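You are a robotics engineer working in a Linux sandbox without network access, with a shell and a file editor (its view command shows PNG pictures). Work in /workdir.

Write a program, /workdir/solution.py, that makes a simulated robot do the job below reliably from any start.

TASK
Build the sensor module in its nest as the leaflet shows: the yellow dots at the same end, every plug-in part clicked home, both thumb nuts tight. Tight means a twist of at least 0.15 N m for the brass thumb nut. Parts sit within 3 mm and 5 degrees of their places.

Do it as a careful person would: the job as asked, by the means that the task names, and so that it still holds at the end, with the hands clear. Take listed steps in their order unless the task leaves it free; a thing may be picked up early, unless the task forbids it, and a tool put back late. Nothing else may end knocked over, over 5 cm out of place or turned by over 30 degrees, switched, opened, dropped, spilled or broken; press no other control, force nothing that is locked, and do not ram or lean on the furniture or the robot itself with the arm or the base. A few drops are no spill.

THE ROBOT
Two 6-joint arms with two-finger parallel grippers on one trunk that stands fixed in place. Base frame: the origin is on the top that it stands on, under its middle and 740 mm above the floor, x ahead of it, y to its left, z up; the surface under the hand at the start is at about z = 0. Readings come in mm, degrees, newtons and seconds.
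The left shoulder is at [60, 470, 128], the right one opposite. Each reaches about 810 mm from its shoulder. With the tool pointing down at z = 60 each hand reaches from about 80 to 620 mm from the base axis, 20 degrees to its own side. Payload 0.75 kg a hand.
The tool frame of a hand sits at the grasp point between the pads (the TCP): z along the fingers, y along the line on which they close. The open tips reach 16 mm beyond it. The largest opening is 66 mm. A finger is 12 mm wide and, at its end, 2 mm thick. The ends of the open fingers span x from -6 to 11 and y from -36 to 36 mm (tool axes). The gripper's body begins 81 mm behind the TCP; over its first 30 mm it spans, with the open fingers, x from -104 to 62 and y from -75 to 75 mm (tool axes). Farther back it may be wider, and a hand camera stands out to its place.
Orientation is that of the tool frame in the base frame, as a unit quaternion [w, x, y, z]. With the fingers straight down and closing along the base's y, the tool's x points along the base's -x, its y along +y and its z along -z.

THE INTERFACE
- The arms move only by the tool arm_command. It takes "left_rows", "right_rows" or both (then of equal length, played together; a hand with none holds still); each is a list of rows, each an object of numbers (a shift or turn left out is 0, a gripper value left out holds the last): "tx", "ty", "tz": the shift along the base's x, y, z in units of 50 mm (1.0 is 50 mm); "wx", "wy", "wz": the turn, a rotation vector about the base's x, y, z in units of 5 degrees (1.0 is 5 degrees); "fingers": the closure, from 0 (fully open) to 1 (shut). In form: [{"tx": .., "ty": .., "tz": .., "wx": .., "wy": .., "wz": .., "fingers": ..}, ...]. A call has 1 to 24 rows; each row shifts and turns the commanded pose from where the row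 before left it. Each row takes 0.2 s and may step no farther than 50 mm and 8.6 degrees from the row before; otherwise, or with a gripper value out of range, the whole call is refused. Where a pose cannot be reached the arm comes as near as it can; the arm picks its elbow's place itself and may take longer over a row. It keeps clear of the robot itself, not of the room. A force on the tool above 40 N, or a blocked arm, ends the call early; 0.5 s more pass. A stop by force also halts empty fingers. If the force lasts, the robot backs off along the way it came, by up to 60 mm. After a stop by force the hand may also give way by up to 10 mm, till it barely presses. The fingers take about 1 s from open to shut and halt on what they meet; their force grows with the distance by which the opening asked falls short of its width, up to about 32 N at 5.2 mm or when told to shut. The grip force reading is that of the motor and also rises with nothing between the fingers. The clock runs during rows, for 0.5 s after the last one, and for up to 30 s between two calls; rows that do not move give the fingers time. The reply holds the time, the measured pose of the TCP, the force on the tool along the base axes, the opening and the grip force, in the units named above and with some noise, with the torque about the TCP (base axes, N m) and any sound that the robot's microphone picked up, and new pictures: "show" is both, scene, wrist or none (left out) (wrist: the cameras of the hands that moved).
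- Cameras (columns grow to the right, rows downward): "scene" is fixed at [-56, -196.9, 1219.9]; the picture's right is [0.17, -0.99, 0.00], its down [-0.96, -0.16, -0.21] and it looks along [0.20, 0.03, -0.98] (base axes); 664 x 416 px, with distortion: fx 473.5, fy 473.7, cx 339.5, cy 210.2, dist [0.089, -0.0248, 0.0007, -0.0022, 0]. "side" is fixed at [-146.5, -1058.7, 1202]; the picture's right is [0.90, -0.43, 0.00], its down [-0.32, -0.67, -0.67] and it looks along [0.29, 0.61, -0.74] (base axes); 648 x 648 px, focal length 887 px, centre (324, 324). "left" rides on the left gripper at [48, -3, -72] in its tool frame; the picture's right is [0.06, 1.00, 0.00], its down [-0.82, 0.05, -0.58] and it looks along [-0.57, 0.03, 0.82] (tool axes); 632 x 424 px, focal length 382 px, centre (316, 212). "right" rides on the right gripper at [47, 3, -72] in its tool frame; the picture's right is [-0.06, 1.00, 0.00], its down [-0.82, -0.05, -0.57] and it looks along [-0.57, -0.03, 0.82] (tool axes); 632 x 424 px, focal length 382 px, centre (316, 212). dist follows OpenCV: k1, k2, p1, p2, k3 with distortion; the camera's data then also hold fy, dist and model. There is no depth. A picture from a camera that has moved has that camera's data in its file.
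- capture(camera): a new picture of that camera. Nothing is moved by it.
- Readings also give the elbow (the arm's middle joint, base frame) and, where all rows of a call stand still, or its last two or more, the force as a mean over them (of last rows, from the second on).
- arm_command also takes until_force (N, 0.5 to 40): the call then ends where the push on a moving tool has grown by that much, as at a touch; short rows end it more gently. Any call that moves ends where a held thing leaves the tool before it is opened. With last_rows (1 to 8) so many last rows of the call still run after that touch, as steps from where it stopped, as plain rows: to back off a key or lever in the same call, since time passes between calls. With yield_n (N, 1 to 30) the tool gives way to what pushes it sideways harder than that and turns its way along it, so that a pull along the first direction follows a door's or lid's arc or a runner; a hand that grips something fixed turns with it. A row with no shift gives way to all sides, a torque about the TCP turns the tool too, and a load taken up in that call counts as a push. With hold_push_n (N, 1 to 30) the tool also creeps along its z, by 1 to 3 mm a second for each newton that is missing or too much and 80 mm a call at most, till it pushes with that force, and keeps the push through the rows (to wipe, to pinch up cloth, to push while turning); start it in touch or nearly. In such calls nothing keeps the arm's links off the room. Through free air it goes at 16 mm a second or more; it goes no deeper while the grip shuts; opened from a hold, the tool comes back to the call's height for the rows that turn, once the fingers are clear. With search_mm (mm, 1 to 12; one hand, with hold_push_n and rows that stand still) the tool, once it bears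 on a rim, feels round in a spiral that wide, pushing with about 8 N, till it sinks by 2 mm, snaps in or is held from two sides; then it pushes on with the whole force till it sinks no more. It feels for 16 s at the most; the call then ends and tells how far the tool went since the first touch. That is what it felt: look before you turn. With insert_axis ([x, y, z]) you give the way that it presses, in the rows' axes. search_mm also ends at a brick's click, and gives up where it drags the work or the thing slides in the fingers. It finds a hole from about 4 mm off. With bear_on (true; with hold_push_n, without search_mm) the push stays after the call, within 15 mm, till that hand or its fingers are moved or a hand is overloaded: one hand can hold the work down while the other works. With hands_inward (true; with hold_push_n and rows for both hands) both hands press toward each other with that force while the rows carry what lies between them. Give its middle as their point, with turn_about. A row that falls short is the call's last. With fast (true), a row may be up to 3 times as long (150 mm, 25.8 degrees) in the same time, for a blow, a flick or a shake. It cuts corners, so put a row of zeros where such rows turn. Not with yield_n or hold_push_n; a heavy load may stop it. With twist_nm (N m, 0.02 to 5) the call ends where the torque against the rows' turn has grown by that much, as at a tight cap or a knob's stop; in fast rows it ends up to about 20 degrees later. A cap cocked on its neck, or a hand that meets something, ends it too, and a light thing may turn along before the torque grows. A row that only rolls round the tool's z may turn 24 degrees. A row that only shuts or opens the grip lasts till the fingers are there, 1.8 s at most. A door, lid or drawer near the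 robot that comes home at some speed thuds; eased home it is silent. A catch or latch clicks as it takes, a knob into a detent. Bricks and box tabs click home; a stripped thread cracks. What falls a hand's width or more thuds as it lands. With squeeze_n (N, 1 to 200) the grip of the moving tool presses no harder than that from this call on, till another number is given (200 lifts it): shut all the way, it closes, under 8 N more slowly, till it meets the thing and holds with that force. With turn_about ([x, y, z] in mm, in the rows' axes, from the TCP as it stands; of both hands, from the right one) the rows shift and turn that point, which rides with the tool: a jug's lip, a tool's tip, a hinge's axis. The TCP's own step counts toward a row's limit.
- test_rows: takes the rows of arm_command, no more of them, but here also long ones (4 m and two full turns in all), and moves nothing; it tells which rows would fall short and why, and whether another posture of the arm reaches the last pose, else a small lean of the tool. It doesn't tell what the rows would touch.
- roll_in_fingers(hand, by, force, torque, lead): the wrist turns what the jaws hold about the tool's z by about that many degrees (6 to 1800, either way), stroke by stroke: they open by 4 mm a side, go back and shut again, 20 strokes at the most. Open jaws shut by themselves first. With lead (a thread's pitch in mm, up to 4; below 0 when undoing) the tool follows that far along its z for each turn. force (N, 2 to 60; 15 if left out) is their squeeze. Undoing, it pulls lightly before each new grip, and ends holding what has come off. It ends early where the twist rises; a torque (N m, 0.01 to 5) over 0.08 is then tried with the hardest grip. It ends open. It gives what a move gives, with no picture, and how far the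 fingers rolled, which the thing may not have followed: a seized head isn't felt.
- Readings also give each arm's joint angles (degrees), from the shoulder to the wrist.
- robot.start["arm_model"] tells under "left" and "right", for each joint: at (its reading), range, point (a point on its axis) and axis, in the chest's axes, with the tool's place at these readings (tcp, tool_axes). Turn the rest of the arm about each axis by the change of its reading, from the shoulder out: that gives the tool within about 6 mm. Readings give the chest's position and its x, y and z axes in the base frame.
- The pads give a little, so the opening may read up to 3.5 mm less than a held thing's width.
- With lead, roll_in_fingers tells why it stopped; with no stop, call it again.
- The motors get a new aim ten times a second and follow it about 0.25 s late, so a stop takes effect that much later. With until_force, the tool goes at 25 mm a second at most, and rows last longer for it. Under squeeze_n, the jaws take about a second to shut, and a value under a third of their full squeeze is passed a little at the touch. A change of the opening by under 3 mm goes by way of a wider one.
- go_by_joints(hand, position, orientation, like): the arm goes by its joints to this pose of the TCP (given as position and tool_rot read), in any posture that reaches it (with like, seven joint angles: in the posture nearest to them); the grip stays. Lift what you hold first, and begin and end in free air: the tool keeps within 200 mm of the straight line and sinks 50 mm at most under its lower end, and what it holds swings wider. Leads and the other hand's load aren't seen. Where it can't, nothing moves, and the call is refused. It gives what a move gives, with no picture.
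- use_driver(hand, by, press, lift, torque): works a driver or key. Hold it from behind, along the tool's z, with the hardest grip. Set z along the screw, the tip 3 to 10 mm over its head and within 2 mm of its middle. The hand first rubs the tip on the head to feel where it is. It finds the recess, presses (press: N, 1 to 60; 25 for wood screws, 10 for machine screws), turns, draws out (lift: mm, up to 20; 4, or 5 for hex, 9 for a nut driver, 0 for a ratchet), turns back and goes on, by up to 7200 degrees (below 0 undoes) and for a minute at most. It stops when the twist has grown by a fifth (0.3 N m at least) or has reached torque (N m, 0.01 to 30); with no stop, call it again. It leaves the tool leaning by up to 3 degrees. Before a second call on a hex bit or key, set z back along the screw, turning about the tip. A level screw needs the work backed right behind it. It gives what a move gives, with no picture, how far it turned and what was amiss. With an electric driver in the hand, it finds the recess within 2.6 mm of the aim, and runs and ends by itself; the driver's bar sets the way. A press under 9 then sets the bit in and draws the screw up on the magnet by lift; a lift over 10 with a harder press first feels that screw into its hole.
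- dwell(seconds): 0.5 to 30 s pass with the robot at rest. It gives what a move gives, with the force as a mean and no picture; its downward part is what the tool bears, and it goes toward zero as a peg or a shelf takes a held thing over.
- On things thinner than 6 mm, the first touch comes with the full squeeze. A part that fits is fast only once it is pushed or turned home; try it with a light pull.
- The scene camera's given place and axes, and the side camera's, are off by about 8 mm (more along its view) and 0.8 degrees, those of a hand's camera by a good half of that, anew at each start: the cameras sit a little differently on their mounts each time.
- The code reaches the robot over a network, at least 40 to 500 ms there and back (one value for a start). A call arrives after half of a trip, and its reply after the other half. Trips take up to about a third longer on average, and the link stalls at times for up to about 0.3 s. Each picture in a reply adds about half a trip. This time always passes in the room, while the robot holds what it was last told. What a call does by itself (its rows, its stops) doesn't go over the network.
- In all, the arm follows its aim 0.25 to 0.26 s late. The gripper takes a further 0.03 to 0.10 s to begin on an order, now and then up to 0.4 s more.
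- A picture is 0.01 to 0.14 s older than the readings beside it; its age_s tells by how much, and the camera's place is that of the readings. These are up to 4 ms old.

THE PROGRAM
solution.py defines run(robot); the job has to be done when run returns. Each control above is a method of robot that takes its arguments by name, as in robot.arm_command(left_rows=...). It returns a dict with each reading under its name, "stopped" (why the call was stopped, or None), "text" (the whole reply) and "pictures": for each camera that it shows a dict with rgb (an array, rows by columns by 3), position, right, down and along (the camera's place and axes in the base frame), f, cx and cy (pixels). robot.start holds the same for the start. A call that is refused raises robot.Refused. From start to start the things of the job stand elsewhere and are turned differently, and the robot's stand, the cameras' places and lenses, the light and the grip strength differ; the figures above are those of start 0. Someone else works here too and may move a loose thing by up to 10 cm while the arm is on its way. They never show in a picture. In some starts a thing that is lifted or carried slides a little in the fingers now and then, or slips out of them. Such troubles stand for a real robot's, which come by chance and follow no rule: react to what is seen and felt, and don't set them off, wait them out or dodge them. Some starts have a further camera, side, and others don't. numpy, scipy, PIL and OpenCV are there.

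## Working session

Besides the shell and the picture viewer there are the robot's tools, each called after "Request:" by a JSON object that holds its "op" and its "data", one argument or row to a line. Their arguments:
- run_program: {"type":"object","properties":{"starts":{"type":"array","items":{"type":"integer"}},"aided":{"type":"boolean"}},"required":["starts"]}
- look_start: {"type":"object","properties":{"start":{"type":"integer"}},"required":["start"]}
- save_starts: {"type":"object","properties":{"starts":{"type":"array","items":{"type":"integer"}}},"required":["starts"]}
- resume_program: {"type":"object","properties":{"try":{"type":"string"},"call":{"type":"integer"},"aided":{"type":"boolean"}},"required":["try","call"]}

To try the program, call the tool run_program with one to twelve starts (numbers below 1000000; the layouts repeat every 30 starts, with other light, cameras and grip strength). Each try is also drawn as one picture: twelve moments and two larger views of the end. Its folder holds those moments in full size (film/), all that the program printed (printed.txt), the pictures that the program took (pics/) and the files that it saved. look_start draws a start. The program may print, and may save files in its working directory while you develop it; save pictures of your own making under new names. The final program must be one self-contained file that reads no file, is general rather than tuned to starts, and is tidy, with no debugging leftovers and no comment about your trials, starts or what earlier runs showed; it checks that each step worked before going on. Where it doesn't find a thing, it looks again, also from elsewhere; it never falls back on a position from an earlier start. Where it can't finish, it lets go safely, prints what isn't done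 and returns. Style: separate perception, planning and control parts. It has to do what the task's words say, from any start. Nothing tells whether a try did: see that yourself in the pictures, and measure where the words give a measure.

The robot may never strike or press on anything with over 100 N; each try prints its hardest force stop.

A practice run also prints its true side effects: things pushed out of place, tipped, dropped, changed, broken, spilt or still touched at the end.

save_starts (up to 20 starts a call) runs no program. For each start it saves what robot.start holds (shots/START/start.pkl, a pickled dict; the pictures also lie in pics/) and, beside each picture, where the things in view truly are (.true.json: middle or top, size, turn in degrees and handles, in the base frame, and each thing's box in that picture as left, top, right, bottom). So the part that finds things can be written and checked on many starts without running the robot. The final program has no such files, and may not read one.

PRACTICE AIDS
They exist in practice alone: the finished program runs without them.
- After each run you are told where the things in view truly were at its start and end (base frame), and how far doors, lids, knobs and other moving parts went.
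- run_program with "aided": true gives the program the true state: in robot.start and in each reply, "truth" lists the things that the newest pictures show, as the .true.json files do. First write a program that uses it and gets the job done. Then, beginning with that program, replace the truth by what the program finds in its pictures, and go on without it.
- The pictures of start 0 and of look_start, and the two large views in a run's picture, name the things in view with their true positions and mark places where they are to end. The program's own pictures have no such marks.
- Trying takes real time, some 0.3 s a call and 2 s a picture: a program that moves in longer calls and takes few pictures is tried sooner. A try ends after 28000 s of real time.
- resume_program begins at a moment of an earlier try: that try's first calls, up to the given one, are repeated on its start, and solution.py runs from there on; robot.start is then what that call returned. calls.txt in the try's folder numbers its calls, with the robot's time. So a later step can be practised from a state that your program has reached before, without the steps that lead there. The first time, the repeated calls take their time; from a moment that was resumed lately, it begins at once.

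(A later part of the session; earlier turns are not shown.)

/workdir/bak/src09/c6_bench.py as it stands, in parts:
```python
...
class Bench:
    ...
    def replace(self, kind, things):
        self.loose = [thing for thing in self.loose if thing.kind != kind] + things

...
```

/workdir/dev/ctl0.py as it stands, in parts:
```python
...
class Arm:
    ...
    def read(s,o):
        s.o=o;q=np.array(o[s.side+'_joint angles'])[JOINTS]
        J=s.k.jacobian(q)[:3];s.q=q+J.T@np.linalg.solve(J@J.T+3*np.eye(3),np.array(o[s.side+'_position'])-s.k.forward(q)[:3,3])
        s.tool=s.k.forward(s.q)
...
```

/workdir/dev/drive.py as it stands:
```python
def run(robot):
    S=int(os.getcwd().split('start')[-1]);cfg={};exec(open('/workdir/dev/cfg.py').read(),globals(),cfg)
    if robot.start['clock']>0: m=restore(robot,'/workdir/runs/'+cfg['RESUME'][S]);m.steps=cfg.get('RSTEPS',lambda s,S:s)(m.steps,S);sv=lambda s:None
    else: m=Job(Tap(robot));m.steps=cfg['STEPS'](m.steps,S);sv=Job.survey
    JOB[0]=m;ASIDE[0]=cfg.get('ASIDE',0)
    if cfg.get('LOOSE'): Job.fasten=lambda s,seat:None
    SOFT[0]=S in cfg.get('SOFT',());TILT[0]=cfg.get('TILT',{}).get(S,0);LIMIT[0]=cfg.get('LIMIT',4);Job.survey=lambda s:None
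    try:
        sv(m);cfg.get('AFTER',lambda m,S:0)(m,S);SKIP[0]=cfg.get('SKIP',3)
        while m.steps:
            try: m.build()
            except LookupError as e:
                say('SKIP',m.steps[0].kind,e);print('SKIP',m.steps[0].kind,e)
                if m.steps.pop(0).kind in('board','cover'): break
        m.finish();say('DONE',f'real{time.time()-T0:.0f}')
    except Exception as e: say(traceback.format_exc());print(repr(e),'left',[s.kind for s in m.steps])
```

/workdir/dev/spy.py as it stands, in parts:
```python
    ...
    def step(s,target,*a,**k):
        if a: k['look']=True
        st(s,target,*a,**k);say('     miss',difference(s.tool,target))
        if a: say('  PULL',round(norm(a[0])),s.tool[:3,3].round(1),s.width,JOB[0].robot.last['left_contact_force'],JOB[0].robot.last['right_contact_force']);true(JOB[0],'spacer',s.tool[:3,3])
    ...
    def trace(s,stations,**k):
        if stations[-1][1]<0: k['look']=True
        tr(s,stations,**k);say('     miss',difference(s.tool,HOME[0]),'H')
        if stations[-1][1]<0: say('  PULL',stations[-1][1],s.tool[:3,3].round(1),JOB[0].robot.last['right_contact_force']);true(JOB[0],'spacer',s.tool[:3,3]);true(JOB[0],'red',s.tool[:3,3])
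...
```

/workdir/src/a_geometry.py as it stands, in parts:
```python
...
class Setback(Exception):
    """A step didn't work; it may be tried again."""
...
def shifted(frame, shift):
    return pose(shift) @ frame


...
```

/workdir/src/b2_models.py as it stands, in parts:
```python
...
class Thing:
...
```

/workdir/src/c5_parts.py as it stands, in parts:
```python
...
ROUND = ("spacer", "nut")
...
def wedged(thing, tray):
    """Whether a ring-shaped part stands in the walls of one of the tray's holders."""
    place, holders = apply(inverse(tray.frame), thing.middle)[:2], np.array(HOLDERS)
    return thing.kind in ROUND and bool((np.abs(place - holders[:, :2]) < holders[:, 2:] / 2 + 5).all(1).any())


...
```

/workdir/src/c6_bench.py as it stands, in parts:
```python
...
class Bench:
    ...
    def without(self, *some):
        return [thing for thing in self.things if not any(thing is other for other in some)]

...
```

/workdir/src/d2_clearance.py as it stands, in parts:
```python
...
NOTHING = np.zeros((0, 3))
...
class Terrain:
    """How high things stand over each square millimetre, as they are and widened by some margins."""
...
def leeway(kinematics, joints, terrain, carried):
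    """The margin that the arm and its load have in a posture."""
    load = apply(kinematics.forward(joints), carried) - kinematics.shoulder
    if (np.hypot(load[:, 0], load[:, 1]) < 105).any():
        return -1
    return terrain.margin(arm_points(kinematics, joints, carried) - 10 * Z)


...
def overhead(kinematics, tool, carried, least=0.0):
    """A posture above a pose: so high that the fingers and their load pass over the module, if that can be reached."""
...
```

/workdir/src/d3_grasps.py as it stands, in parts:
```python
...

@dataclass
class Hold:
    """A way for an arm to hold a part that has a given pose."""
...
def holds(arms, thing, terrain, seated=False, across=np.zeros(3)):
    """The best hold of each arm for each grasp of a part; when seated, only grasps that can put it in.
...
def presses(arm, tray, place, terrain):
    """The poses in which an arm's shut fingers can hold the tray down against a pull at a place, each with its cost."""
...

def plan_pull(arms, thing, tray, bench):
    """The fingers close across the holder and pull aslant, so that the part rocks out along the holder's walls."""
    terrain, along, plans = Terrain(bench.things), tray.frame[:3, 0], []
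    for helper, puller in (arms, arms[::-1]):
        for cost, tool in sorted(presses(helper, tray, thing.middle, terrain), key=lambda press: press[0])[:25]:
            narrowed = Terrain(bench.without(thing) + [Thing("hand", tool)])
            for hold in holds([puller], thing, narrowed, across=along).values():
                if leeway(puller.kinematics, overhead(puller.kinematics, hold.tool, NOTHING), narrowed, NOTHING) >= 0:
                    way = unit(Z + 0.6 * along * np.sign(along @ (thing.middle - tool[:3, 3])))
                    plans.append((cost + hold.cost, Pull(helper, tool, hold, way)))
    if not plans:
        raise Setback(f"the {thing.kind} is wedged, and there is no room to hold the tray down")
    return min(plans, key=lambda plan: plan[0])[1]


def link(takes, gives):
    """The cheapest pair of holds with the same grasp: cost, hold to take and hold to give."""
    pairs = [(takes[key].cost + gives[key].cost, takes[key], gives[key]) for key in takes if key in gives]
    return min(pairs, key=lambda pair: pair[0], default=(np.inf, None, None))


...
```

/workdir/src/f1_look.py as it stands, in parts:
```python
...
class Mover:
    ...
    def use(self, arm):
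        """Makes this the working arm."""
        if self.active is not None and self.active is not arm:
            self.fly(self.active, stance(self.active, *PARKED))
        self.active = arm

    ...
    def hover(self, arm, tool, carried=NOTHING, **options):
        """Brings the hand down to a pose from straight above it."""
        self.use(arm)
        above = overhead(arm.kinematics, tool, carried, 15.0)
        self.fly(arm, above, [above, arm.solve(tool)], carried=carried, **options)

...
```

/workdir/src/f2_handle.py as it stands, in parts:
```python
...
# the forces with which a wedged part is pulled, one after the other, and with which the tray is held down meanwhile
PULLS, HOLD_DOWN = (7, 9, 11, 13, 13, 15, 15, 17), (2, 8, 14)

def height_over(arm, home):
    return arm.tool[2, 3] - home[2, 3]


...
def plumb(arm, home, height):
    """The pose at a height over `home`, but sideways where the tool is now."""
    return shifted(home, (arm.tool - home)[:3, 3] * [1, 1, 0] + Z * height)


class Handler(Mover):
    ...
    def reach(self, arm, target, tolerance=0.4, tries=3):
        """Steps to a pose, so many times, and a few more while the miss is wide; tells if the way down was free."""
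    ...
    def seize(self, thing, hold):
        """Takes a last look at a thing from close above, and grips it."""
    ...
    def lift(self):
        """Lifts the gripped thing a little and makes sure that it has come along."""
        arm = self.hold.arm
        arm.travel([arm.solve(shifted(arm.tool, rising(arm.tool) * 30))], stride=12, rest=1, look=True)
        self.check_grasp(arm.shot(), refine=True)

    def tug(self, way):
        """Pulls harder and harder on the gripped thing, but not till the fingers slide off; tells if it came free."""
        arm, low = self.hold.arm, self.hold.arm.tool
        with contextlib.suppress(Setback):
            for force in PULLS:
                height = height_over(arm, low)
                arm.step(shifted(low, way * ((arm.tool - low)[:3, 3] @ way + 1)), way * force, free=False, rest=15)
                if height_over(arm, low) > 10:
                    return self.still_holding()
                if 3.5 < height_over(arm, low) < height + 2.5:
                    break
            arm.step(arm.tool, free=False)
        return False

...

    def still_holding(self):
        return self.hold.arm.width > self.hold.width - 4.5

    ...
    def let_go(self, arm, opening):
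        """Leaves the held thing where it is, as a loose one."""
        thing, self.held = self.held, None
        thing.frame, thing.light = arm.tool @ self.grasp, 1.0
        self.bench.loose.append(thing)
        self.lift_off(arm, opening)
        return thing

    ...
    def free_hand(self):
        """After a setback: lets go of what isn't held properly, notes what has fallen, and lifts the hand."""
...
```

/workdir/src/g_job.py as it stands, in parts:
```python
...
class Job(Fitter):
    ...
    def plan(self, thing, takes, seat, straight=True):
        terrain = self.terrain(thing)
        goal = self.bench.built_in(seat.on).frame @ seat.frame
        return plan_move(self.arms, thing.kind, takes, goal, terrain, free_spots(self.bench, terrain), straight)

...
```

```bash
cd /workdir; for s in 152 242 272 302 32; do echo "== $s"; grep "PULL\|TRUE\|SETB\|refit\|stopped in\|inspected\|plan" runs/042_start$s/log.txt | cut -c1-118 | awk '/PULL/{p=$0;getline;print p,$0;next} {print}' | head -27; done
```

```text
== 152
  inspected spacer ('[237.1 205.7   8. ] tilt0.0 yaw-0.0', 0.1) was [236. 206.  15.] v002_inspect_spacer.jpg
  TRUE [239.0, 208.0, 16.0] tilt 1 yaw 0.0 [9.0, 23.0]
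  fit refit spacer sup0.83 n63 [ 0.8 -0.6  0.4 -0.   0.1 -0. ] v003_refit_spacer.jpg
  PULL 7 [229.9 206.7  32. ] 10.9 [12.5, 0.4, -12.8] [2.1, 5.4, 19.5]   TRUE [238.0, 207.0, 16.0] tilt 2 yaw 0.0 [9.0, 24.0]
  PULL 9 [229.  206.6  32.3] 10.9 [17.5, -6.7, -14.4] [1.1, 4.2, 18.9]   TRUE [237.0, 206.0, 17.0] tilt 3 yaw 0.0 [9.0, 24.0]
  PULL 11 [227.4 206.3  32.8] 10.9 [12.7, 4.2, -19.3] [-0.3, 1.8, 21.0]   TRUE [235.0, 206.0, 17.0] tilt 5 yaw 1.0 [9.0, 24.0]
  PULL 13 [225.9 205.6  33.1] 10.9 [14.3, -0.2, -18.7] [0.3, 0.3, 21.5]   TRUE [234.0, 205.0, 17.0] tilt 6 yaw 1.0 [9.0, 25.0]
  PULL 13 [225.  205.5  33.4] 10.9 [16.5, -2.7, -17.6] [0.2, -1.3, 22.0]   TRUE [233.0, 205.0, 17.0] tilt 8 yaw 1.0 [9.0, 25.0]
  PULL 15 [223.5 205.1  34. ] 11.1 [17.1, 0.3, -19.9] [-1.1, -2.9, 21.6]   TRUE [232.0, 205.0, 18.0] tilt 10 yaw 2.0 [10.0, 26.0]
  PULL 15 [222.3 205.3  34.6] 10.9 [18.5, -6.8, -17.3] [-2.1, -2.6, 22.6]   TRUE [231.0, 205.0, 18.0] tilt 12 yaw 2.0 [10.0, 27.0]
  PULL 17 [218.  204.6  41.2] 9.4 [9.8, 21.5, 0.2] [-4.0, -12.0, 28.5]   TRUE [228.0, 204.0, 20.0] tilt 30 yaw 8.0 [11.0, 29.0]
#51 t153.0 arm_co l r2  [213.1 195.2  45.3] w 0.0 F [-2. -0. -0.] stopped in row 1 (left hand): the held thing left th
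  fit refit spacer sup0.64 n65 [-4.9 -3.   0.3 -0.1  3.6 -0.1] v004_refit_spacer.jpg
#63 t169.8 arm_co l r17  [233.7 202.1  38.8] w 0.0 F [0. 0. 2.] stopped in row 1 (left hand): the held thing left the 
  fit refit spacer sup0.05 n64 [ 0.2 -0.9  0.   0.   0.  -0. ] v005_refit_spacer.jpg
SETBACK the spacer isn't where it was seen
  inspected spacer None was [233. 201.  18.] v008_inspect_spacer.jpg
  TRUE [217.0, 228.0, 14.0] tilt 90 yaw -76.0 [6.0, 22.0]
  inspected spacer ('[208.  223.3  14. ] tilt89.9 yaw13.3', 0.09) was [214. 225.  14.] v010_inspect_spacer.jpg
  TRUE [217.0, 228.0, 14.0] tilt 90 yaw -76.0 [6.0, 22.0]
  plan left 0 -48 [ 84. -88.   0.] tilt0.0 yaw0.0 cost4.8+3.7 open19,26 tilt42,48 cpu1.7
  fit refit spacer sup0.85 n73 [ 1.1  0.3  0.8  1.6 -6.4  0.7] v011_refit_spacer.jpg
  plan left 0 0 final cost0.0+2.5 open26,26 tilt0,0 cpu0.2
  fit refit spacer sup0.65 n84 [-1.3 -0.3  0.2 -0.  -0.1 -0. ] v013_refit_spacer.jpg
  TRUE [255.0, -16.0, 35.0] tilt 0 yaw 12.0 [28.0, 42.0]
  TRUE [255.0, -16.0, 35.0] tilt 0 yaw 12.0 [28.0, 42.0]
== 242
  inspected spacer ('[237.5 206.    8. ] tilt0.0 yaw-0.0', 0.1) was [238. 207.  15.] v002_inspect_spacer.jpg
  TRUE [239.0, 208.0, 16.0] tilt 1 yaw 0.0 [9.0, 23.0]
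  fit refit spacer sup0.86 n62 [ 0.5 -0.3  0.5  0.  -0.1 -0. ] v003_refit_spacer.jpg
  PULL 7 [231.4 209.5  32. ] 10.8 [12.9, -0.7, -14.0] [-0.3, 0.8, 19.3]   TRUE [238.0, 208.0, 16.0] tilt 1 yaw 0.0 [9.0, 23.0]
  PULL 9 [230.8 209.4  32.5] 10.8 [15.4, -1.8, -13.3] [-0.3, 0.7, 20.0]   TRUE [238.0, 207.0, 16.0] tilt 2 yaw 0.0 [9.0, 24.0]
  PULL 11 [229.6 209.3  32.7] 10.8 [15.3, 2.4, -15.6] [-0.5, -1.3, 21.4]   TRUE [237.0, 207.0, 17.0] tilt 3 yaw 0.0 [9.0, 24.0]
  PULL 13 [228.5 209.   33.1] 10.8 [19.7, -2.9, -15.4] [-1.9, -1.4, 21.4]   TRUE [236.0, 207.0, 17.0] tilt 5 yaw 1.0 [9.0, 25.0]
  PULL 13 [227.5 208.7  33.4] 10.8 [13.4, 6.3, -19.4] [-2.1, -3.3, 22.3]   TRUE [235.0, 207.0, 17.0] tilt 6 yaw 1.0 [10.0, 25.0]
  PULL 15 [226.2 208.5  34. ] 10.8 [20.0, -1.5, -15.4] [0.0, 0.7, 22.2]   TRUE [234.0, 206.0, 18.0] tilt 7 yaw 1.0 [10.0, 26.0]
  PULL 15 [225.  208.5  34.6] 10.8 [15.9, 4.4, -18.8] [-2.1, -1.2, 22.1]   TRUE [233.0, 206.0, 18.0] tilt 9 yaw 2.0 [10.0, 26.0]
  PULL 17 [222.2 208.4  36.1] 10.8 [17.8, -1.0, -17.4] [-3.4, -2.7, 24.1]   TRUE [231.0, 206.0, 19.0] tilt 12 yaw 2.0 [10.0, 27.0]
  fit refit spacer sup0.14 n72 [-0.1 -5.1  0.   0.1 -0.   0. ] v004_refit_spacer.jpg
SETBACK the spacer isn't where it was seen
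  inspected spacer ('[230.4 201.8   8. ] tilt0.1 yaw0.0', 0.13) was [238. 205.  18.] v006_inspect_spacer.jpg
  TRUE [231.0, 205.0, 18.0] tilt 6 yaw 2.0 [11.0, 26.0]
  fit refit spacer sup0.91 n69 [-0.2 -0.2  4.2  1.2 -3.4 -0.1] v007_refit_spacer.jpg
  PULL 7 [219.5 204.2  35.4] 10.8 [9.4, 1.0, -6.8] [-0.4, 0.5, 19.5]   TRUE [229.0, 204.0, 19.0] tilt 9 yaw 2.0 [10.0, 27.0]
  PULL 9 [217.1 203.4  35.6] 11.1 [8.9, 3.7, -10.0] [-1.0, -0.6, 22.3]   TRUE [228.0, 203.0, 19.0] tilt 11 yaw 3.0 [11.0, 27.0]
#75 t228.6 arm_co l r17  [211.5 195.5  44.4] w 0.0 F [-1. -1. -1.] stopped in row 17 (left hand): the held thing left 
  fit refit spacer sup0.47 n73 [-4.4 -2.7  0.1  0.  -0.1 -0.1] v008_refit_spacer.jpg
SETBACK the fingers closed to 0 mm on the spacer
  inspected spacer ('[212.4 220.7  13.9] tilt89.9 yaw2.5', 0.15) was [226. 198.  18.] v010_inspect_spacer.jpg
  TRUE [220.0, 223.0, 14.0] tilt 90 yaw -87.0 [6.0, 22.0]
  plan left 0 -48 [ 84. -88.   0.] tilt0.0 yaw0.0 cost4.8+3.7 open19,26 tilt42,48 cpu1.6
  fit refit spacer sup0.81 n77 [ 0.1 -1.3  0.7  0.3 -6.4 -1.4] v011_refit_spacer.jpg
  plan left 0 0 final cost0.0+1.0 open26,26 tilt0,0 cpu0.2
  fit refit spacer sup0.64 n88 [-1.2 -0.1  0.3 -0.1 -0.1 -0. ] v013_refit_spacer.jpg
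== 272
  inspected spacer ('[236.6 207.8   8. ] tilt0.0 yaw-0.0', 0.09) was [237. 207.  15.] v002_inspect_spacer.jpg
  TRUE [239.0, 208.0, 16.0] tilt 1 yaw 0.0 [9.0, 23.0]
  fit refit spacer sup0.86 n61 [ 0.7 -1.1  0.4  0.  -0.  -0. ] v003_refit_spacer.jpg
  PULL 7 [229.5 209.1  31.4] 10.8 [14.5, -1.9, -13.7] [2.8, 7.1, 19.5]   TRUE [238.0, 207.0, 16.0] tilt 2 yaw 0.0 [9.0, 24.0]
  PULL 9 [228.2 209.   31.6] 10.8 [16.0, -4.3, -14.9] [1.9, 4.1, 18.8]   TRUE [237.0, 207.0, 16.0] tilt 3 yaw 0.0 [9.0, 24.0]
  PULL 11 [226.1 208.   32.3] 11.0 [13.8, 2.2, -18.3] [1.5, 1.0, 20.7]   TRUE [235.0, 206.0, 17.0] tilt 5 yaw 1.0 [9.0, 24.0]
  PULL 13 [224.2 207.7  32.9] 11.0 [19.5, -6.1, -17.2] [-0.5, -0.2, 21.1]   TRUE [233.0, 206.0, 17.0] tilt 7 yaw 1.0 [9.0, 25.0]
  PULL 13 [222.6 207.7  33.6] 11.0 [15.5, 0.5, -19.9] [-1.0, -1.6, 21.1]   TRUE [232.0, 205.0, 17.0] tilt 9 yaw 1.0 [9.0, 25.0]
  PULL 15 [220.7 207.8  34.4] 10.8 [19.5, -4.3, -18.7] [-1.8, -2.8, 22.5]   TRUE [231.0, 205.0, 18.0] tilt 11 yaw 2.0 [9.0, 26.0]
  PULL 15 [219.3 207.7  35.1] 10.8 [16.8, -2.6, -20.2] [-1.8, -3.9, 23.7]   TRUE [230.0, 205.0, 18.0] tilt 14 yaw 2.0 [10.0, 27.0]
  fit refit spacer sup0.15 n66 [ 1.2  1.  -0.  -0.  -0.   0. ] v004_refit_spacer.jpg
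SETBACK the spacer isn't where it was seen
  inspected spacer ('[227.2 202.1   8.1] tilt0.1 yaw-0.0', 0.17) was [237. 206.  18.] v006_inspect_spacer.jpg
  TRUE [230.0, 204.0, 18.0] tilt 14 yaw 2.0 [10.0, 27.0]
  fit refit spacer sup0.85 n70 [  0.9   0.8   3.    1.6 -11.   -0. ] v007_refit_spacer.jpg
  PULL 7 [213.1 203.2  33.9] 11.5 [0.2, 2.2, -7.7] [2.2, 5.8, 18.0]   TRUE [227.0, 203.0, 20.0] tilt 33 yaw 8.0 [11.0, 30.0]
  PULL 9 [208.2 197.7  40.4] 4.0 [-0.8, -0.1, -6.3] [1.2, 1.8, 20.2]   TRUE [226.0, 199.0, 25.0] tilt 58 yaw -9.0 [16.0, 34.0]
  PULL 11 [201.8 196.1  46.6] 4.0 [2.0, -8.1, -6.3] [0.9, 1.5, 21.5]   TRUE [220.0, 197.0, 31.0] tilt 57 yaw -9.0 [22.0, 40.0]
  fit refit spacer sup0.14 n69 [ 2.2  0.7 -0.  -0.1 -0.  -2.4] v008_refit_spacer.jpg
SETBACK the spacer isn't where it was seen
  inspected spacer None was [228. 203.  18.] v011_inspect_spacer.jpg
  TRUE [166.0, 231.0, 7.0] tilt 0 yaw 40.0 [0.0, 14.0]
  inspected spacer ('[401.2 170.2   8. ] tilt0.0 yaw-0.0', 0.07) was [400. 171.  15.] v013_inspect_spacer.jpg
  TRUE [404.0, 173.0, 15.0] tilt 0 yaw 25.0 [8.0, 22.0]
  plan left 0 0 final cost0.0+2.5 open26,26 tilt0,0 cpu0.3
  fit refit spacer sup0.77 n84 [ 1.  -0.2  0.2  0.  -0.  -0. ] v014_refit_spacer.jpg
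  TRUE [255.0, -17.0, 35.0] tilt 0 yaw -129.0 [28.0, 42.0]
== 302
  inspected spacer ('[235.3 206.1   8. ] tilt0.0 yaw-0.0', 0.1) was [236. 207.  15.] v002_inspect_spacer.jpg
  TRUE [239.0, 208.0, 16.0] tilt 1 yaw 0.0 [9.0, 23.0]
  fit refit spacer sup0.83 n69 [ 1.5 -0.7  0.5 -0.   0.  -0. ] v003_refit_spacer.jpg
  PULL 7 [229.3 207.8  31.7] 10.8 [13.5, -1.8, -14.5] [2.1, 6.0, 19.0]   TRUE [238.0, 207.0, 16.0] tilt 2 yaw 0.0 [9.0, 23.0]
  PULL 9 [227.8 207.6  32.1] 10.8 [15.1, 1.2, -15.9] [0.9, 3.9, 20.4]   TRUE [237.0, 207.0, 16.0] tilt 3 yaw 0.0 [9.0, 24.0]
  PULL 11 [226.5 207.4  32.2] 10.8 [15.9, -0.5, -15.5] [0.7, 1.5, 22.4]   TRUE [236.0, 207.0, 17.0] tilt 5 yaw 1.0 [9.0, 24.0]
  PULL 13 [225.1 206.6  32.9] 11.1 [18.3, -3.3, -16.1] [-0.1, -0.5, 21.8]   TRUE [235.0, 206.0, 17.0] tilt 7 yaw 1.0 [9.0, 25.0]
  PULL 13 [223.9 206.6  33.2] 11.1 [13.9, 3.0, -19.7] [-1.4, -2.4, 21.7]   TRUE [234.0, 206.0, 17.0] tilt 8 yaw 1.0 [9.0, 25.0]
  PULL 15 [222.1 206.4  34.1] 11.1 [17.6, -4.7, -16.0] [-0.8, -2.7, 22.5]   TRUE [233.0, 206.0, 18.0] tilt 10 yaw 1.0 [9.0, 26.0]
  PULL 15 [220.6 206.5  34.8] 11.1 [15.7, 2.3, -18.8] [-1.4, -3.9, 24.1]   TRUE [232.0, 205.0, 18.0] tilt 12 yaw 2.0 [10.0, 26.0]
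  fit refit spacer sup0.85 n76 [ -6.6  -2.4   1.5   0.5 -10.6  -0.1] v004_refit_spacer.jpg
  PULL 7 [219.2 206.2  32. ] 11.1 [11.8, -2.4, -12.0] [-0.2, 0.8, 20.0]   TRUE [231.0, 205.0, 19.0] tilt 16 yaw 2.0 [10.0, 27.0]
#59 t152.9 arm_co l r17  [216.6 199.9  39.7] w 0.0 F [ 2. -3.  1.] stopped in row 14 (left hand): the force on the too
  fit refit spacer sup0.44 n74 [-1.9 -5.8  0.3 -0.2 -0.1 -8.4] v005_refit_spacer.jpg
#69 t165.4 arm_co l r1  [221.2 201.   32.5] w 13.2 F [ 2. -7.  3.] stopped in row 1 (left hand): the force on the tool
SETBACK the left arm stopped: stopped in row 1 (left hand): the force on the tool passed its limit at 40 N (the readin
  inspected spacer ('[234.9 189.7  14. ] tilt90.0 yaw10.2', 0.1) was [228. 197.  18.] v007_inspect_spacer.jpg
  TRUE [243.0, 194.0, 18.0] tilt 77 yaw -66.0 [9.0, 28.0]
SETBACK the spacer is wedged, and there is no room to hold the tray down
  inspected spacer ('[235.6 189.7  14. ] tilt90.0 yaw6.3', 0.1) was [242. 191.  14.] v009_inspect_spacer.jpg
  TRUE [243.0, 194.0, 18.0] tilt 77 yaw -66.0 [9.0, 28.0]
SETBACK the spacer is wedged, and there is no room to hold the tray down
  inspected spacer ('[235.2 189.8  14. ] tilt90.0 yaw6.5', 0.11) was [243. 191.  14.] v011_inspect_spacer.jpg
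  TRUE [243.0, 194.0, 18.0] tilt 77 yaw -66.0 [9.0, 28.0]
SETBACK the spacer is wedged, and there is no room to hold the tray down
  inspected spacer ('[235.2 189.8  14. ] tilt90.0 yaw-174.0', 0.1) was [242. 191.  14.] v013_inspect_spacer.jpg
  TRUE [243.0, 194.0, 18.0] tilt 77 yaw -66.0 [9.0, 28.0]
== 32
  inspected spacer ('[235.8 206.8   8. ] tilt0.0 yaw-0.0', 0.1) was [235. 206.  15.] v002_inspect_spacer.jpg
  TRUE [239.0, 208.0, 16.0] tilt 1 yaw 0.0 [9.0, 23.0]
  fit refit spacer sup0.89 n64 [ 0.7 -0.3  0.4  0.  -0.1 -0. ] v003_refit_spacer.jpg
  PULL 7 [229.  210.5  30.9] 10.6 [15.5, -3.5, -11.7] [0.5, 4.1, 19.4]   TRUE [238.0, 208.0, 16.0] tilt 1 yaw 0.0 [9.0, 23.0]
  PULL 9 [227.8 210.   31.3] 10.6 [21.0, -7.9, -11.6] [-0.8, 0.0, 20.7]   TRUE [237.0, 207.0, 17.0] tilt 2 yaw 0.0 [9.0, 24.0]
  PULL 11 [225.4 209.9  32. ] 10.6 [11.9, 4.1, -18.7] [-1.3, -0.3, 20.2]   TRUE [234.0, 207.0, 17.0] tilt 2 yaw 1.0 [10.0, 24.0]
  PULL 13 [223.7 209.4  32.3] 10.6 [21.7, -6.5, -16.7] [-3.3, -1.8, 20.8]   TRUE [233.0, 207.0, 17.0] tilt 3 yaw 1.0 [10.0, 25.0]
  PULL 13 [222.5 209.2  32.9] 10.6 [17.1, -1.5, -15.3] [-2.5, -1.9, 21.8]   TRUE [231.0, 207.0, 18.0] tilt 4 yaw 1.0 [10.0, 25.0]
  PULL 15 [220.2 209.5  33.2] 10.6 [16.2, -4.7, -19.5] [-4.0, -2.0, 20.9]   TRUE [229.0, 207.0, 18.0] tilt 5 yaw 2.0 [10.0, 26.0]
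  PULL 15 [218.  209.3  34.4] 10.6 [13.4, 5.3, -21.0] [-4.8, -8.1, 24.2]   TRUE [227.0, 206.0, 19.0] tilt 8 yaw 3.0 [11.0, 27.0]
  fit refit spacer sup0.11 n71 [-2.2  2.9  0.   0.  -0.   0. ] v004_refit_spacer.jpg
SETBACK the spacer isn't where it was seen
  inspected spacer ('[223.4 202.2   8.1] tilt0.1 yaw-0.0', 0.14) was [237. 206.  18.] v006_inspect_spacer.jpg
  TRUE [227.0, 205.0, 18.0] tilt 8 yaw 3.0 [10.0, 27.0]
  fit refit spacer sup0.80 n67 [ 0.4  1.   0.6 -0.  -0.  -0. ] v007_refit_spacer.jpg
  PULL 7 [215.4 207.2  32.9] 10.6 [10.2, -1.9, -5.5] [-0.8, 1.6, 20.3]   TRUE [225.0, 204.0, 19.0] tilt 9 yaw 3.0 [10.0, 27.0]
  PULL 9 [213.1 206.6  33.4] 10.9 [8.4, 0.8, -7.4] [-0.6, -0.1, 19.2]   TRUE [223.0, 204.0, 19.0] tilt 9 yaw 3.0 [11.0, 27.0]
  PULL 11 [210.5 205.9  34.1] 10.6 [9.0, 2.9, -7.0] [-1.3, -1.7, 21.4]   TRUE [221.0, 202.0, 19.0] tilt 11 yaw 5.0 [11.0, 27.0]
  PULL 13 [207.8 205.5  35.4] 10.9 [7.7, 3.5, -12.8] [-3.0, -4.0, 21.6]   TRUE [219.0, 202.0, 19.0] tilt 13 yaw 5.0 [11.0, 28.0]
#80 t245.2 arm_co l r17  [204.  197.9  45.4] w 0.0 F [ 1. -1.  3.] stopped in row 4 (left hand): the held thing left t
  fit refit spacer sup0.40 n71 [-3.5 -0.3 -0.  -0.   0.2 -0.2] v008_refit_spacer.jpg
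SETBACK the fingers closed to 0 mm on the spacer
  inspected spacer ('[210.7 204.8  14. ] tilt90.0 yaw-83.2', 0.1) was [220. 203.  18.] v010_inspect_spacer.jpg
  TRUE [213.0, 214.0, 14.0] tilt 90 yaw 8.0 [8.0, 19.0]
  plan right 0 222 [ 84. -88.   0.] tilt0.0 yaw0.0 cost4.3+3.1 open26,26 tilt48,42 cpu1.8
  fit refit spacer sup0.71 n79 [ 2.2 -0.1  1.1  0.3  0.   0.1] v011_refit_spacer.jpg
  plan right 0 -10 final cost0.2+2.0 open26,19 tilt10,10 cpu0.3
```

```bash
cd /workdir; python3 - <<'P'
def sub(f,a,b,n=1):
    s=open(f).read(); assert s.count(a)==n,(f,a,s.count(a)); open(f,'w').write(s.replace(a,b))
s=open('src/f2_handle.py').read()
a=s.index('    def tug(self, way):'); b=s.index('    def still_holding')
s=s[:a]+'''    def tug(self):
        """Pulls harder and harder on the gripped thing, but not till the fingers slide off; tells if it came free."""
        arm, low = self.hold.arm, self.hold.arm.tool
        with contextlib.suppress(Setback):
            for force in PULLS:
                height = height_over(arm, low)
                arm.step(shifted(low, Z * (height + 1)), Z * force, free=False, rest=18)
                if not self.still_holding() or 3.5 < height_over(arm, low) < height + 2.5:
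                    break
                if height_over(arm, low) > 10:
                    return True
            arm.step(arm.tool, free=False)
        return False

    def work_loose(self, thing, hold, helper, press):
        """Draws a wedged part up bit by bit, with a new and deeper grip each time, and lifts it."""
        floor = thing.frame[2, 3]
        for _ in range(7):
            helper.trace([(shifted(press, -Z * 0.5), force) for force in HOLD_DOWN], rest=2)
            if abs(height_over(helper, press)) > 4:
                raise Setback("the fingers don't rest on the tray")
            self.seize(thing, hold)
            hold = replace(hold, tool=plumb(hold.arm, hold.tool, 0))
            frame = shifted(thing.frame, Z * (floor + 3 - thing.frame[2, 3]))
            if self.tug():
                return self.lift()
            self.let_go(hold.arm, hold.opening).frame = frame
        raise Setback(f"the {thing.kind} doesn't come loose")

    def pull_out(self, thing, tray):
        """Takes a part that is wedged in the tray, while the other hand holds the tray down."""
        helper, press, hold = plan_pull(self.arms, thing, tray, self.bench)
        self.hover(helper, shifted(press, Z * 12), opening=0.0)
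        self.reach(helper, shifted(press, Z * 4), 0.8, 2)
        self.bench.fixtures.append(Thing("hand", press))
        self.active = hold.arm
        try:
            self.work_loose(thing, hold, helper, press)
        finally:
            with contextlib.suppress(Setback):
                self.free_hand()
                self.use(helper)
            self.bench.fixtures.pop()
            self.active = helper
            self.use(hold.arm)

'''+s[b:]
open('src/f2_handle.py','w').write(s)
sub('src/f2_handle.py','(7, 9, 11, 13, 13, 15, 15, 17)','(7, 9, 11, 11, 13, 13, 15, 15)')
s=open('src/d3_grasps.py').read()
a=s.index('@dataclass\nclass Pull'); b=s.index('def link(')
s=s[:a]+'''def plan_pull(arms, thing, tray, bench):
    """For a wedged part: the arm that holds the tray down, the pose of its tool, and the other arm's hold of the part.

    The fingers had best close across the holder, so that the part can rock out of it along its walls.
    """
    terrain, plans = Terrain(bench.things), []
    for helper, puller in (arms, arms[::-1]):
        for cost, tool in sorted(presses(helper, tray, thing.middle, terrain), key=lambda press: press[0])[:25]:
            narrowed = Terrain(bench.without(thing) + [Thing("hand", tool)])
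            for hold in holds([puller], thing, narrowed, across=tray.frame[:3, 0]).values():
                if leeway(puller.kinematics, overhead(puller.kinematics, hold.tool, NOTHING), narrowed, NOTHING) >= 0:
                    plans.append((cost + hold.cost, helper, tool, hold))
    if not plans:
        raise Setback(f"the {thing.kind} is wedged, and there is no room to hold the tray down")
    return min(plans, key=lambda plan: plan[0])[1:]


'''+s[b:]
open('src/d3_grasps.py','w').write(s)
sub('src/c5_parts.py','''    return thing.kind in ROUND and bool((np.abs(place - holders[:, :2]) < holders[:, 2:] / 2 + 5).all(1).any())
''','''    within = (np.abs(place - holders[:, :2]) < holders[:, 2:] / 2 + 5).all(1).any()
    return bool(within and thing.kind in ROUND and abs(thing.frame[2, 2]) > 0.8)
''')
P
./mk.sh dev/harness.py dev/spy.py dev/drive.py
```

```text
(no output)
```

Request:
{"op": "run_program", "data": {
  "starts": [152,242,272,302,32,182],
  "aided": true
}}

```text
start 152: the program ran to its end; ended at 278 s after 103 calls; force stops 2, the hardest at 40 N; side effects: none; picture: runs/043_start152/film.png
truly, at the start (base frame, mm): circuit board middle [47.0, -293.0, 5.0], turned 24.0 degrees; clear cover middle [374.0, -397.0, 28.0], turned -93.0 degrees; spacer middle [71.0, 68.0, 7.0], turned 140.0 degrees; spacer middle [239.0, 208.0, 16.0], turned 0.0 degrees; spacer middle [231.0, 113.0, 6.0], turned 3.0 degrees; spacer middle [166.0, 231.0, 7.0], turned 40.0 degrees; terminal plug middle [367.0, 289.0, 20.0], turned 148.0 degrees; blade fuse middle [331.0, 408.0, 5.0], turned -10.0 degrees; blade fuse middle [365.0, -1.0, 5.0], turned 73.0 degrees; relay middle [181.0, 383.0, 16.0], turned 19.0 degrees; red sensor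 card middle [240.0, 155.0, 25.0], turned -90.0 degrees; blue sensor card middle [300.0, 305.0, 25.0], turned -90.0 degrees; yellow sensor card middle [240.0, 255.0, 25.0], turned -90.0 degrees; terminal plug middle [355.0, 224.0, 20.0], turned -169.0 degrees; brass thumb nut middle [482.0, 275.0, 8.0], turned 168.0 degrees; brass thumb nut middle [394.0, 234.0, 16.0], turned 113.0 degrees
truly, at the end (base frame, mm): circuit board middle [47.0, -293.0, 5.0], turned 24.0 degrees; clear cover middle [374.0, -397.0, 28.0], turned -93.0 degrees; spacer middle [71.0, 68.0, 7.0], turned 140.0 degrees; spacer middle [220.0, 258.0, 17.0], turned -15.0 degrees; spacer middle [232.0, 109.0, 6.0], turned 0.0 degrees; spacer middle [254.0, -17.0, 35.0], turned 161.0 degrees; terminal plug middle [390.0, 293.0, 15.0], turned 133.0 degrees; blade fuse middle [331.0, 408.0, 5.0], turned -10.0 degrees; blade fuse middle [365.0, -1.0, 5.0], turned 73.0 degrees; relay middle [181.0, 383.0, 16.0], turned 19.0 degrees; red sensor card middle [441.0, 84.0, 16.0], turned -115.0 degrees; blue sensor card middle [294.0, 364.0, 12.0], turned 10.0 degrees; yellow sensor card middle [661.0, 44.0, 5.0], turned 76.0 degrees; terminal plug middle [368.0, 244.0, 15.0], turned 177.0 degrees; brass thumb nut middle [482.0, 275.0, 8.0], turned 168.0 degrees; brass thumb nut middle [423.0, 227.0, 12.0], turned 71.0 degrees
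spacer: the left arm stopped: stopped in row 4 (left hand): the force on the tool passed its limit at 40 N (the readings are from after the stop); the commanded pose is now the measured one
spacer: the spacer isn't where it was seen

start 242: the program ran to its end; ended at 374 s after 140 calls; force stops 1, the hardest at 40 N; side effects: none; picture: runs/043_start242/film.png
truly, at the start (base frame, mm): circuit board middle [47.0, -293.0, 5.0], turned 24.0 degrees; clear cover middle [374.0, -397.0, 28.0], turned -93.0 degrees; spacer middle [71.0, 68.0, 7.0], turned 140.0 degrees; spacer middle [239.0, 208.0, 16.0], turned 0.0 degrees; spacer middle [231.0, 113.0, 6.0], turned 3.0 degrees; spacer middle [166.0, 231.0, 7.0], turned 40.0 degrees; terminal plug middle [367.0, 289.0, 20.0], turned 148.0 degrees; blade fuse middle [331.0, 408.0, 5.0], turned -10.0 degrees; blade fuse middle [365.0, -1.0, 5.0], turned 73.0 degrees; relay middle [181.0, 383.0, 16.0], turned 19.0 degrees; red sensor card middle [240.0, 155.0, 25.0], turned -90.0 degrees; blue sensor card middle [300.0, 305.0, 25.0], turned -90.0 degrees; yellow sensor card middle [240.0, 255.0, 25.0], turned -90.0 degrees; terminal plug middle [355.0, 224.0, 20.0], turned -169.0 degrees; brass thumb nut middle [482.0, 275.0, 8.0], turned 168.0 degrees; brass thumb nut middle [394.0, 234.0, 16.0], turned 113.0 degrees
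truly, at the end (base frame, mm): circuit board middle [47.0, -293.0, 5.0], turned 24.0 degrees; clear cover middle [374.0, -397.0, 28.0], turned -93.0 degrees; spacer middle [71.0, 68.0, 7.0], turned 140.0 degrees; spacer middle [236.0, 227.0, 17.0], turned -25.0 degrees; spacer middle [234.0, 102.0, 6.0], turned 3.0 degrees; spacer middle [254.0, -16.0, 35.0], turned -25.0 degrees; terminal plug middle [417.0, 255.0, 15.0], turned 128.0 degrees; blade fuse middle [331.0, 408.0, 5.0], turned -10.0 degrees; blade fuse middle [365.0, -1.0, 5.0], turned 73.0 degrees; relay middle [181.0, 383.0, 16.0], turned 19.0 degrees; red sensor card middle [336.0, 171.0, 14.0], turned -149.0 degrees; blue sensor card middle [382.0, 342.0, 4.0], turned 126.0 degrees; yellow sensor card middle [385.0, 219.0, 20.0], turned -78.0 degrees; terminal plug middle [390.0, 203.0, 15.0], turned 153.0 degrees; brass thumb nut middle [482.0, 275.0, 8.0], turned 168.0 degrees; brass thumb nut middle [414.0, 195.0, 16.0], turned 87.0 degrees
spacer: the left arm stopped: stopped in row 1 (left hand): the force on the tool passed its limit at 40 N (the readings are from after the stop); the commanded pose is now the measured one
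spacer: the fingers closed to 0 mm on the spacer

start 272: the program ran to its end; ended at 447 s after 174 calls; force stops 1, the hardest at 40 N; side effects: none; picture: runs/043_start272/film.png
truly, at the start (base frame, mm): circuit board middle [47.0, -293.0, 5.0], turned 24.0 degrees; clear cover middle [374.0, -397.0, 28.0], turned -93.0 degrees; spacer middle [71.0, 68.0, 7.0], turned 140.0 degrees; spacer middle [239.0, 208.0, 16.0], turned 0.0 degrees; spacer middle [231.0, 113.0, 6.0], turned 3.0 degrees; spacer middle [166.0, 231.0, 7.0], turned 40.0 degrees; terminal plug middle [367.0, 289.0, 20.0], turned 148.0 degrees; blade fuse middle [331.0, 408.0, 5.0], turned -10.0 degrees; blade fuse middle [365.0, -1.0, 5.0], turned 73.0 degrees; relay middle [181.0, 383.0, 16.0], turned 19.0 degrees; red sensor card middle [240.0, 155.0, 25.0], turned -90.0 degrees; blue sensor card middle [300.0, 305.0, 25.0], turned -90.0 degrees; yellow sensor card middle [240.0, 255.0, 25.0], turned -90.0 degrees; terminal plug middle [355.0, 224.0, 20.0], turned -169.0 degrees; brass thumb nut middle [482.0, 275.0, 8.0], turned 168.0 degrees; brass thumb nut middle [394.0, 234.0, 16.0], turned 113.0 degrees
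truly, at the end (base frame, mm): circuit board middle [47.0, -293.0, 5.0], turned 24.0 degrees; clear cover middle [374.0, -397.0, 28.0], turned -93.0 degrees; spacer middle [71.0, 68.0, 7.0], turned 140.0 degrees; spacer middle [243.0, 188.0, 18.0], turned 5.0 degrees; spacer middle [255.0, 94.0, 6.0], turned 48.0 degrees; spacer middle [166.0, 231.0, 7.0], turned 40.0 degrees; terminal plug middle [381.0, 284.0, 20.0], turned 148.0 degrees; blade fuse middle [331.0, 408.0, 5.0], turned -10.0 degrees; blade fuse middle [365.0, -1.0, 5.0], turned 73.0 degrees; relay middle [181.0, 383.0, 16.0], turned 19.0 degrees; red sensor card middle [249.0, 135.0, 24.0], turned -85.0 degrees; blue sensor card middle [297.0, 295.0, 24.0], turned -85.0 degrees; yellow sensor card middle [242.0, 238.0, 25.0], turned -85.0 degrees; terminal plug middle [364.0, 218.0, 20.0], turned -171.0 degrees; brass thumb nut middle [482.0, 275.0, 8.0], turned 168.0 degrees; brass thumb nut middle [402.0, 229.0, 16.0], turned 114.0 degrees
spacer: the spacer isn't where it was seen
spacer: there is no free way for the hand
spacer: the fingers don't rest on the tray
spacer: the fingers don't rest on the tray
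spacer: the fingers don't rest on the tray
spacer: the fingers don't rest on the tray
spacer: the fingers don't rest on the tray
spacer: the fingers don't rest on the tray
SKIP spacer skip

start 302: the program ran to its end; ended at 622 s after 250 calls; force stops 2, the hardest at 40 N; side effects: none; picture: runs/043_start302/film.png
truly, at the start (base frame, mm): circuit board middle [47.0, -293.0, 5.0], turned 24.0 degrees; clear cover middle [374.0, -397.0, 28.0], turned -93.0 degrees; spacer middle [71.0, 68.0, 7.0], turned 140.0 degrees; spacer middle [239.0, 208.0, 16.0], turned 0.0 degrees; spacer middle [231.0, 113.0, 6.0], turned 3.0 degrees; spacer middle [166.0, 231.0, 7.0], turned 40.0 degrees; terminal plug middle [367.0, 289.0, 20.0], turned 148.0 degrees; blade fuse middle [331.0, 408.0, 5.0], turned -10.0 degrees; blade fuse middle [365.0, -1.0, 5.0], turned 73.0 degrees; relay middle [181.0, 383.0, 16.0], turned 19.0 degrees; red sensor card middle [240.0, 155.0, 25.0], turned -90.0 degrees; blue sensor card middle [300.0, 305.0, 25.0], turned -90.0 degrees; yellow sensor card middle [240.0, 255.0, 25.0], turned -90.0 degrees; terminal plug middle [355.0, 224.0, 20.0], turned -169.0 degrees; brass thumb nut middle [482.0, 275.0, 8.0], turned 168.0 degrees; brass thumb nut middle [394.0, 234.0, 16.0], turned 113.0 degrees
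truly, at the end (base frame, mm): circuit board middle [47.0, -293.0, 5.0], turned 24.0 degrees; clear cover middle [374.0, -397.0, 28.0], turned -93.0 degrees; spacer middle [71.0, 68.0, 7.0], turned 140.0 degrees; spacer middle [241.0, 190.0, 18.0], turned 1.0 degrees; spacer middle [235.0, 94.0, 6.0], turned 1.0 degrees; spacer middle [166.0, 231.0, 7.0], turned 40.0 degrees; terminal plug middle [367.0, 280.0, 20.0], turned 145.0 degrees; blade fuse middle [331.0, 408.0, 5.0], turned -10.0 degrees; blade fuse middle [365.0, -1.0, 5.0], turned 73.0 degrees; relay middle [181.0, 383.0, 16.0], turned 19.0 degrees; red sensor card middle [244.0, 139.0, 24.0], turned -89.0 degrees; blue sensor card middle [301.0, 288.0, 25.0], turned -89.0 degrees; yellow sensor card middle [241.0, 237.0, 25.0], turned -89.0 degrees; terminal plug middle [350.0, 218.0, 20.0], turned -178.0 degrees; brass thumb nut middle [482.0, 275.0, 8.0], turned 168.0 degrees; brass thumb nut middle [390.0, 224.0, 16.0], turned 107.0 degrees
spacer: the fingers closed to 15 mm on the spacer
spacer: there is no free way for the hand
spacer: the spacer is wedged, and there is no room to hold the tray down
spacer: there is no free way for the hand
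spacer: the spacer is wedged, and there is no room to hold the tray down
spacer: the spacer is wedged, and there is no room to hold the tray down
spacer: the spacer is wedged, and there is no room to hold the tray down
spacer: the spacer is wedged, and there is no room to hold the tray down
SKIP spacer skip

start 32: the program ran to its end; ended at 270 s after 93 calls; force stops 0; side effects: none; picture: runs/043_start32/film.png
truly, at the start (base frame, mm): circuit board middle [47.0, -293.0, 5.0], turned 24.0 degrees; clear cover middle [374.0, -397.0, 28.0], turned -93.0 degrees; spacer middle [71.0, 68.0, 7.0], turned 140.0 degrees; spacer middle [239.0, 208.0, 16.0], turned 0.0 degrees; spacer middle [231.0, 113.0, 6.0], turned 3.0 degrees; spacer middle [166.0, 231.0, 7.0], turned 40.0 degrees; terminal plug middle [367.0, 289.0, 20.0], turned 148.0 degrees; blade fuse middle [331.0, 408.0, 5.0], turned -10.0 degrees; blade fuse middle [365.0, -1.0, 5.0], turned 73.0 degrees; relay middle [181.0, 383.0, 16.0], turned 19.0 degrees; red sensor card middle [240.0, 155.0, 25.0], turned -90.0 degrees; blue sensor card middle [300.0, 305.0, 25.0], turned -90.0 degrees; yellow sensor card middle [240.0, 255.0, 25.0], turned -90.0 degrees; terminal plug middle [355.0, 224.0, 20.0], turned -169.0 degrees; brass thumb nut middle [482.0, 275.0, 8.0], turned 168.0 degrees; brass thumb nut middle [394.0, 234.0, 16.0], turned 113.0 degrees
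truly, at the end (base frame, mm): circuit board middle [47.0, -293.0, 5.0], turned 24.0 degrees; clear cover middle [374.0, -397.0, 28.0], turned -93.0 degrees; spacer middle [71.0, 68.0, 7.0], turned 140.0 degrees; spacer middle [255.0, -17.0, 35.0], turned -144.0 degrees; spacer middle [232.0, 109.0, 6.0], turned 0.0 degrees; spacer middle [166.0, 231.0, 7.0], turned 40.0 degrees; terminal plug middle [368.0, 286.0, 20.0], turned 148.0 degrees; blade fuse middle [331.0, 408.0, 5.0], turned -10.0 degrees; blade fuse middle [365.0, -1.0, 5.0], turned 73.0 degrees; relay middle [181.0, 383.0, 16.0], turned 19.0 degrees; red sensor card middle [241.0, 151.0, 25.0], turned -90.0 degrees; blue sensor card middle [301.0, 302.0, 25.0], turned -90.0 degrees; yellow sensor card middle [241.0, 252.0, 25.0], turned -90.0 degrees; terminal plug middle [356.0, 221.0, 20.0], turned -169.0 degrees; brass thumb nut middle [482.0, 275.0, 8.0], turned 168.0 degrees; brass thumb nut middle [395.0, 231.0, 16.0], turned 113.0 degrees

start 182: the program ran to its end; ended at 376 s after 149 calls; force stops 0; side effects: none; picture: runs/043_start182/film.png
truly, at the start (base frame, mm): circuit board middle [47.0, -293.0, 5.0], turned 24.0 degrees; clear cover middle [374.0, -398.0, 28.0], turned -93.0 degrees; spacer middle [71.0, 68.0, 7.0], turned 140.0 degrees; spacer middle [239.0, 208.0, 16.0], turned 0.0 degrees; spacer middle [231.0, 113.0, 6.0], turned 3.0 degrees; spacer middle [166.0, 231.0, 7.0], turned 40.0 degrees; terminal plug middle [367.0, 289.0, 20.0], turned 148.0 degrees; blade fuse middle [331.0, 408.0, 5.0], turned -10.0 degrees; blade fuse middle [365.0, -1.0, 5.0], turned 73.0 degrees; relay middle [181.0, 383.0, 16.0], turned 19.0 degrees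; red sensor card middle [240.0, 155.0, 25.0], turned -90.0 degrees; blue sensor card middle [300.0, 305.0, 25.0], turned -90.0 degrees; yellow sensor card middle [240.0, 255.0, 25.0], turned -90.0 degrees; terminal plug middle [355.0, 224.0, 20.0], turned -169.0 degrees; brass thumb nut middle [482.0, 275.0, 8.0], turned 168.0 degrees; brass thumb nut middle [394.0, 234.0, 16.0], turned 113.0 degrees
truly, at the end (base frame, mm): circuit board middle [47.0, -293.0, 5.0], turned 24.0 degrees; clear cover middle [374.0, -398.0, 28.0], turned -93.0 degrees; spacer middle [71.0, 68.0, 7.0], turned 140.0 degrees; spacer middle [254.0, -18.0, 35.0], turned -96.0 degrees; spacer middle [232.0, 108.0, 6.0], turned 1.0 degrees; spacer middle [166.0, 231.0, 7.0], turned 40.0 degrees; terminal plug middle [371.0, 292.0, 20.0], turned 146.0 degrees; blade fuse middle [331.0, 408.0, 5.0], turned -10.0 degrees; blade fuse middle [365.0, -1.0, 5.0], turned 73.0 degrees; relay middle [181.0, 383.0, 16.0], turned 19.0 degrees; red sensor card middle [239.0, 151.0, 25.0], turned -89.0 degrees; blue sensor card middle [298.0, 302.0, 25.0], turned -89.0 degrees; yellow sensor card middle [238.0, 251.0, 25.0], turned -89.0 degrees; terminal plug middle [354.0, 227.0, 20.0], turned -169.0 degrees; brass thumb nut middle [482.0, 275.0, 8.0], turned 168.0 degrees; brass thumb nut middle [393.0, 234.0, 16.0], turned 112.0 degrees
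spacer: the spacer has slipped
```

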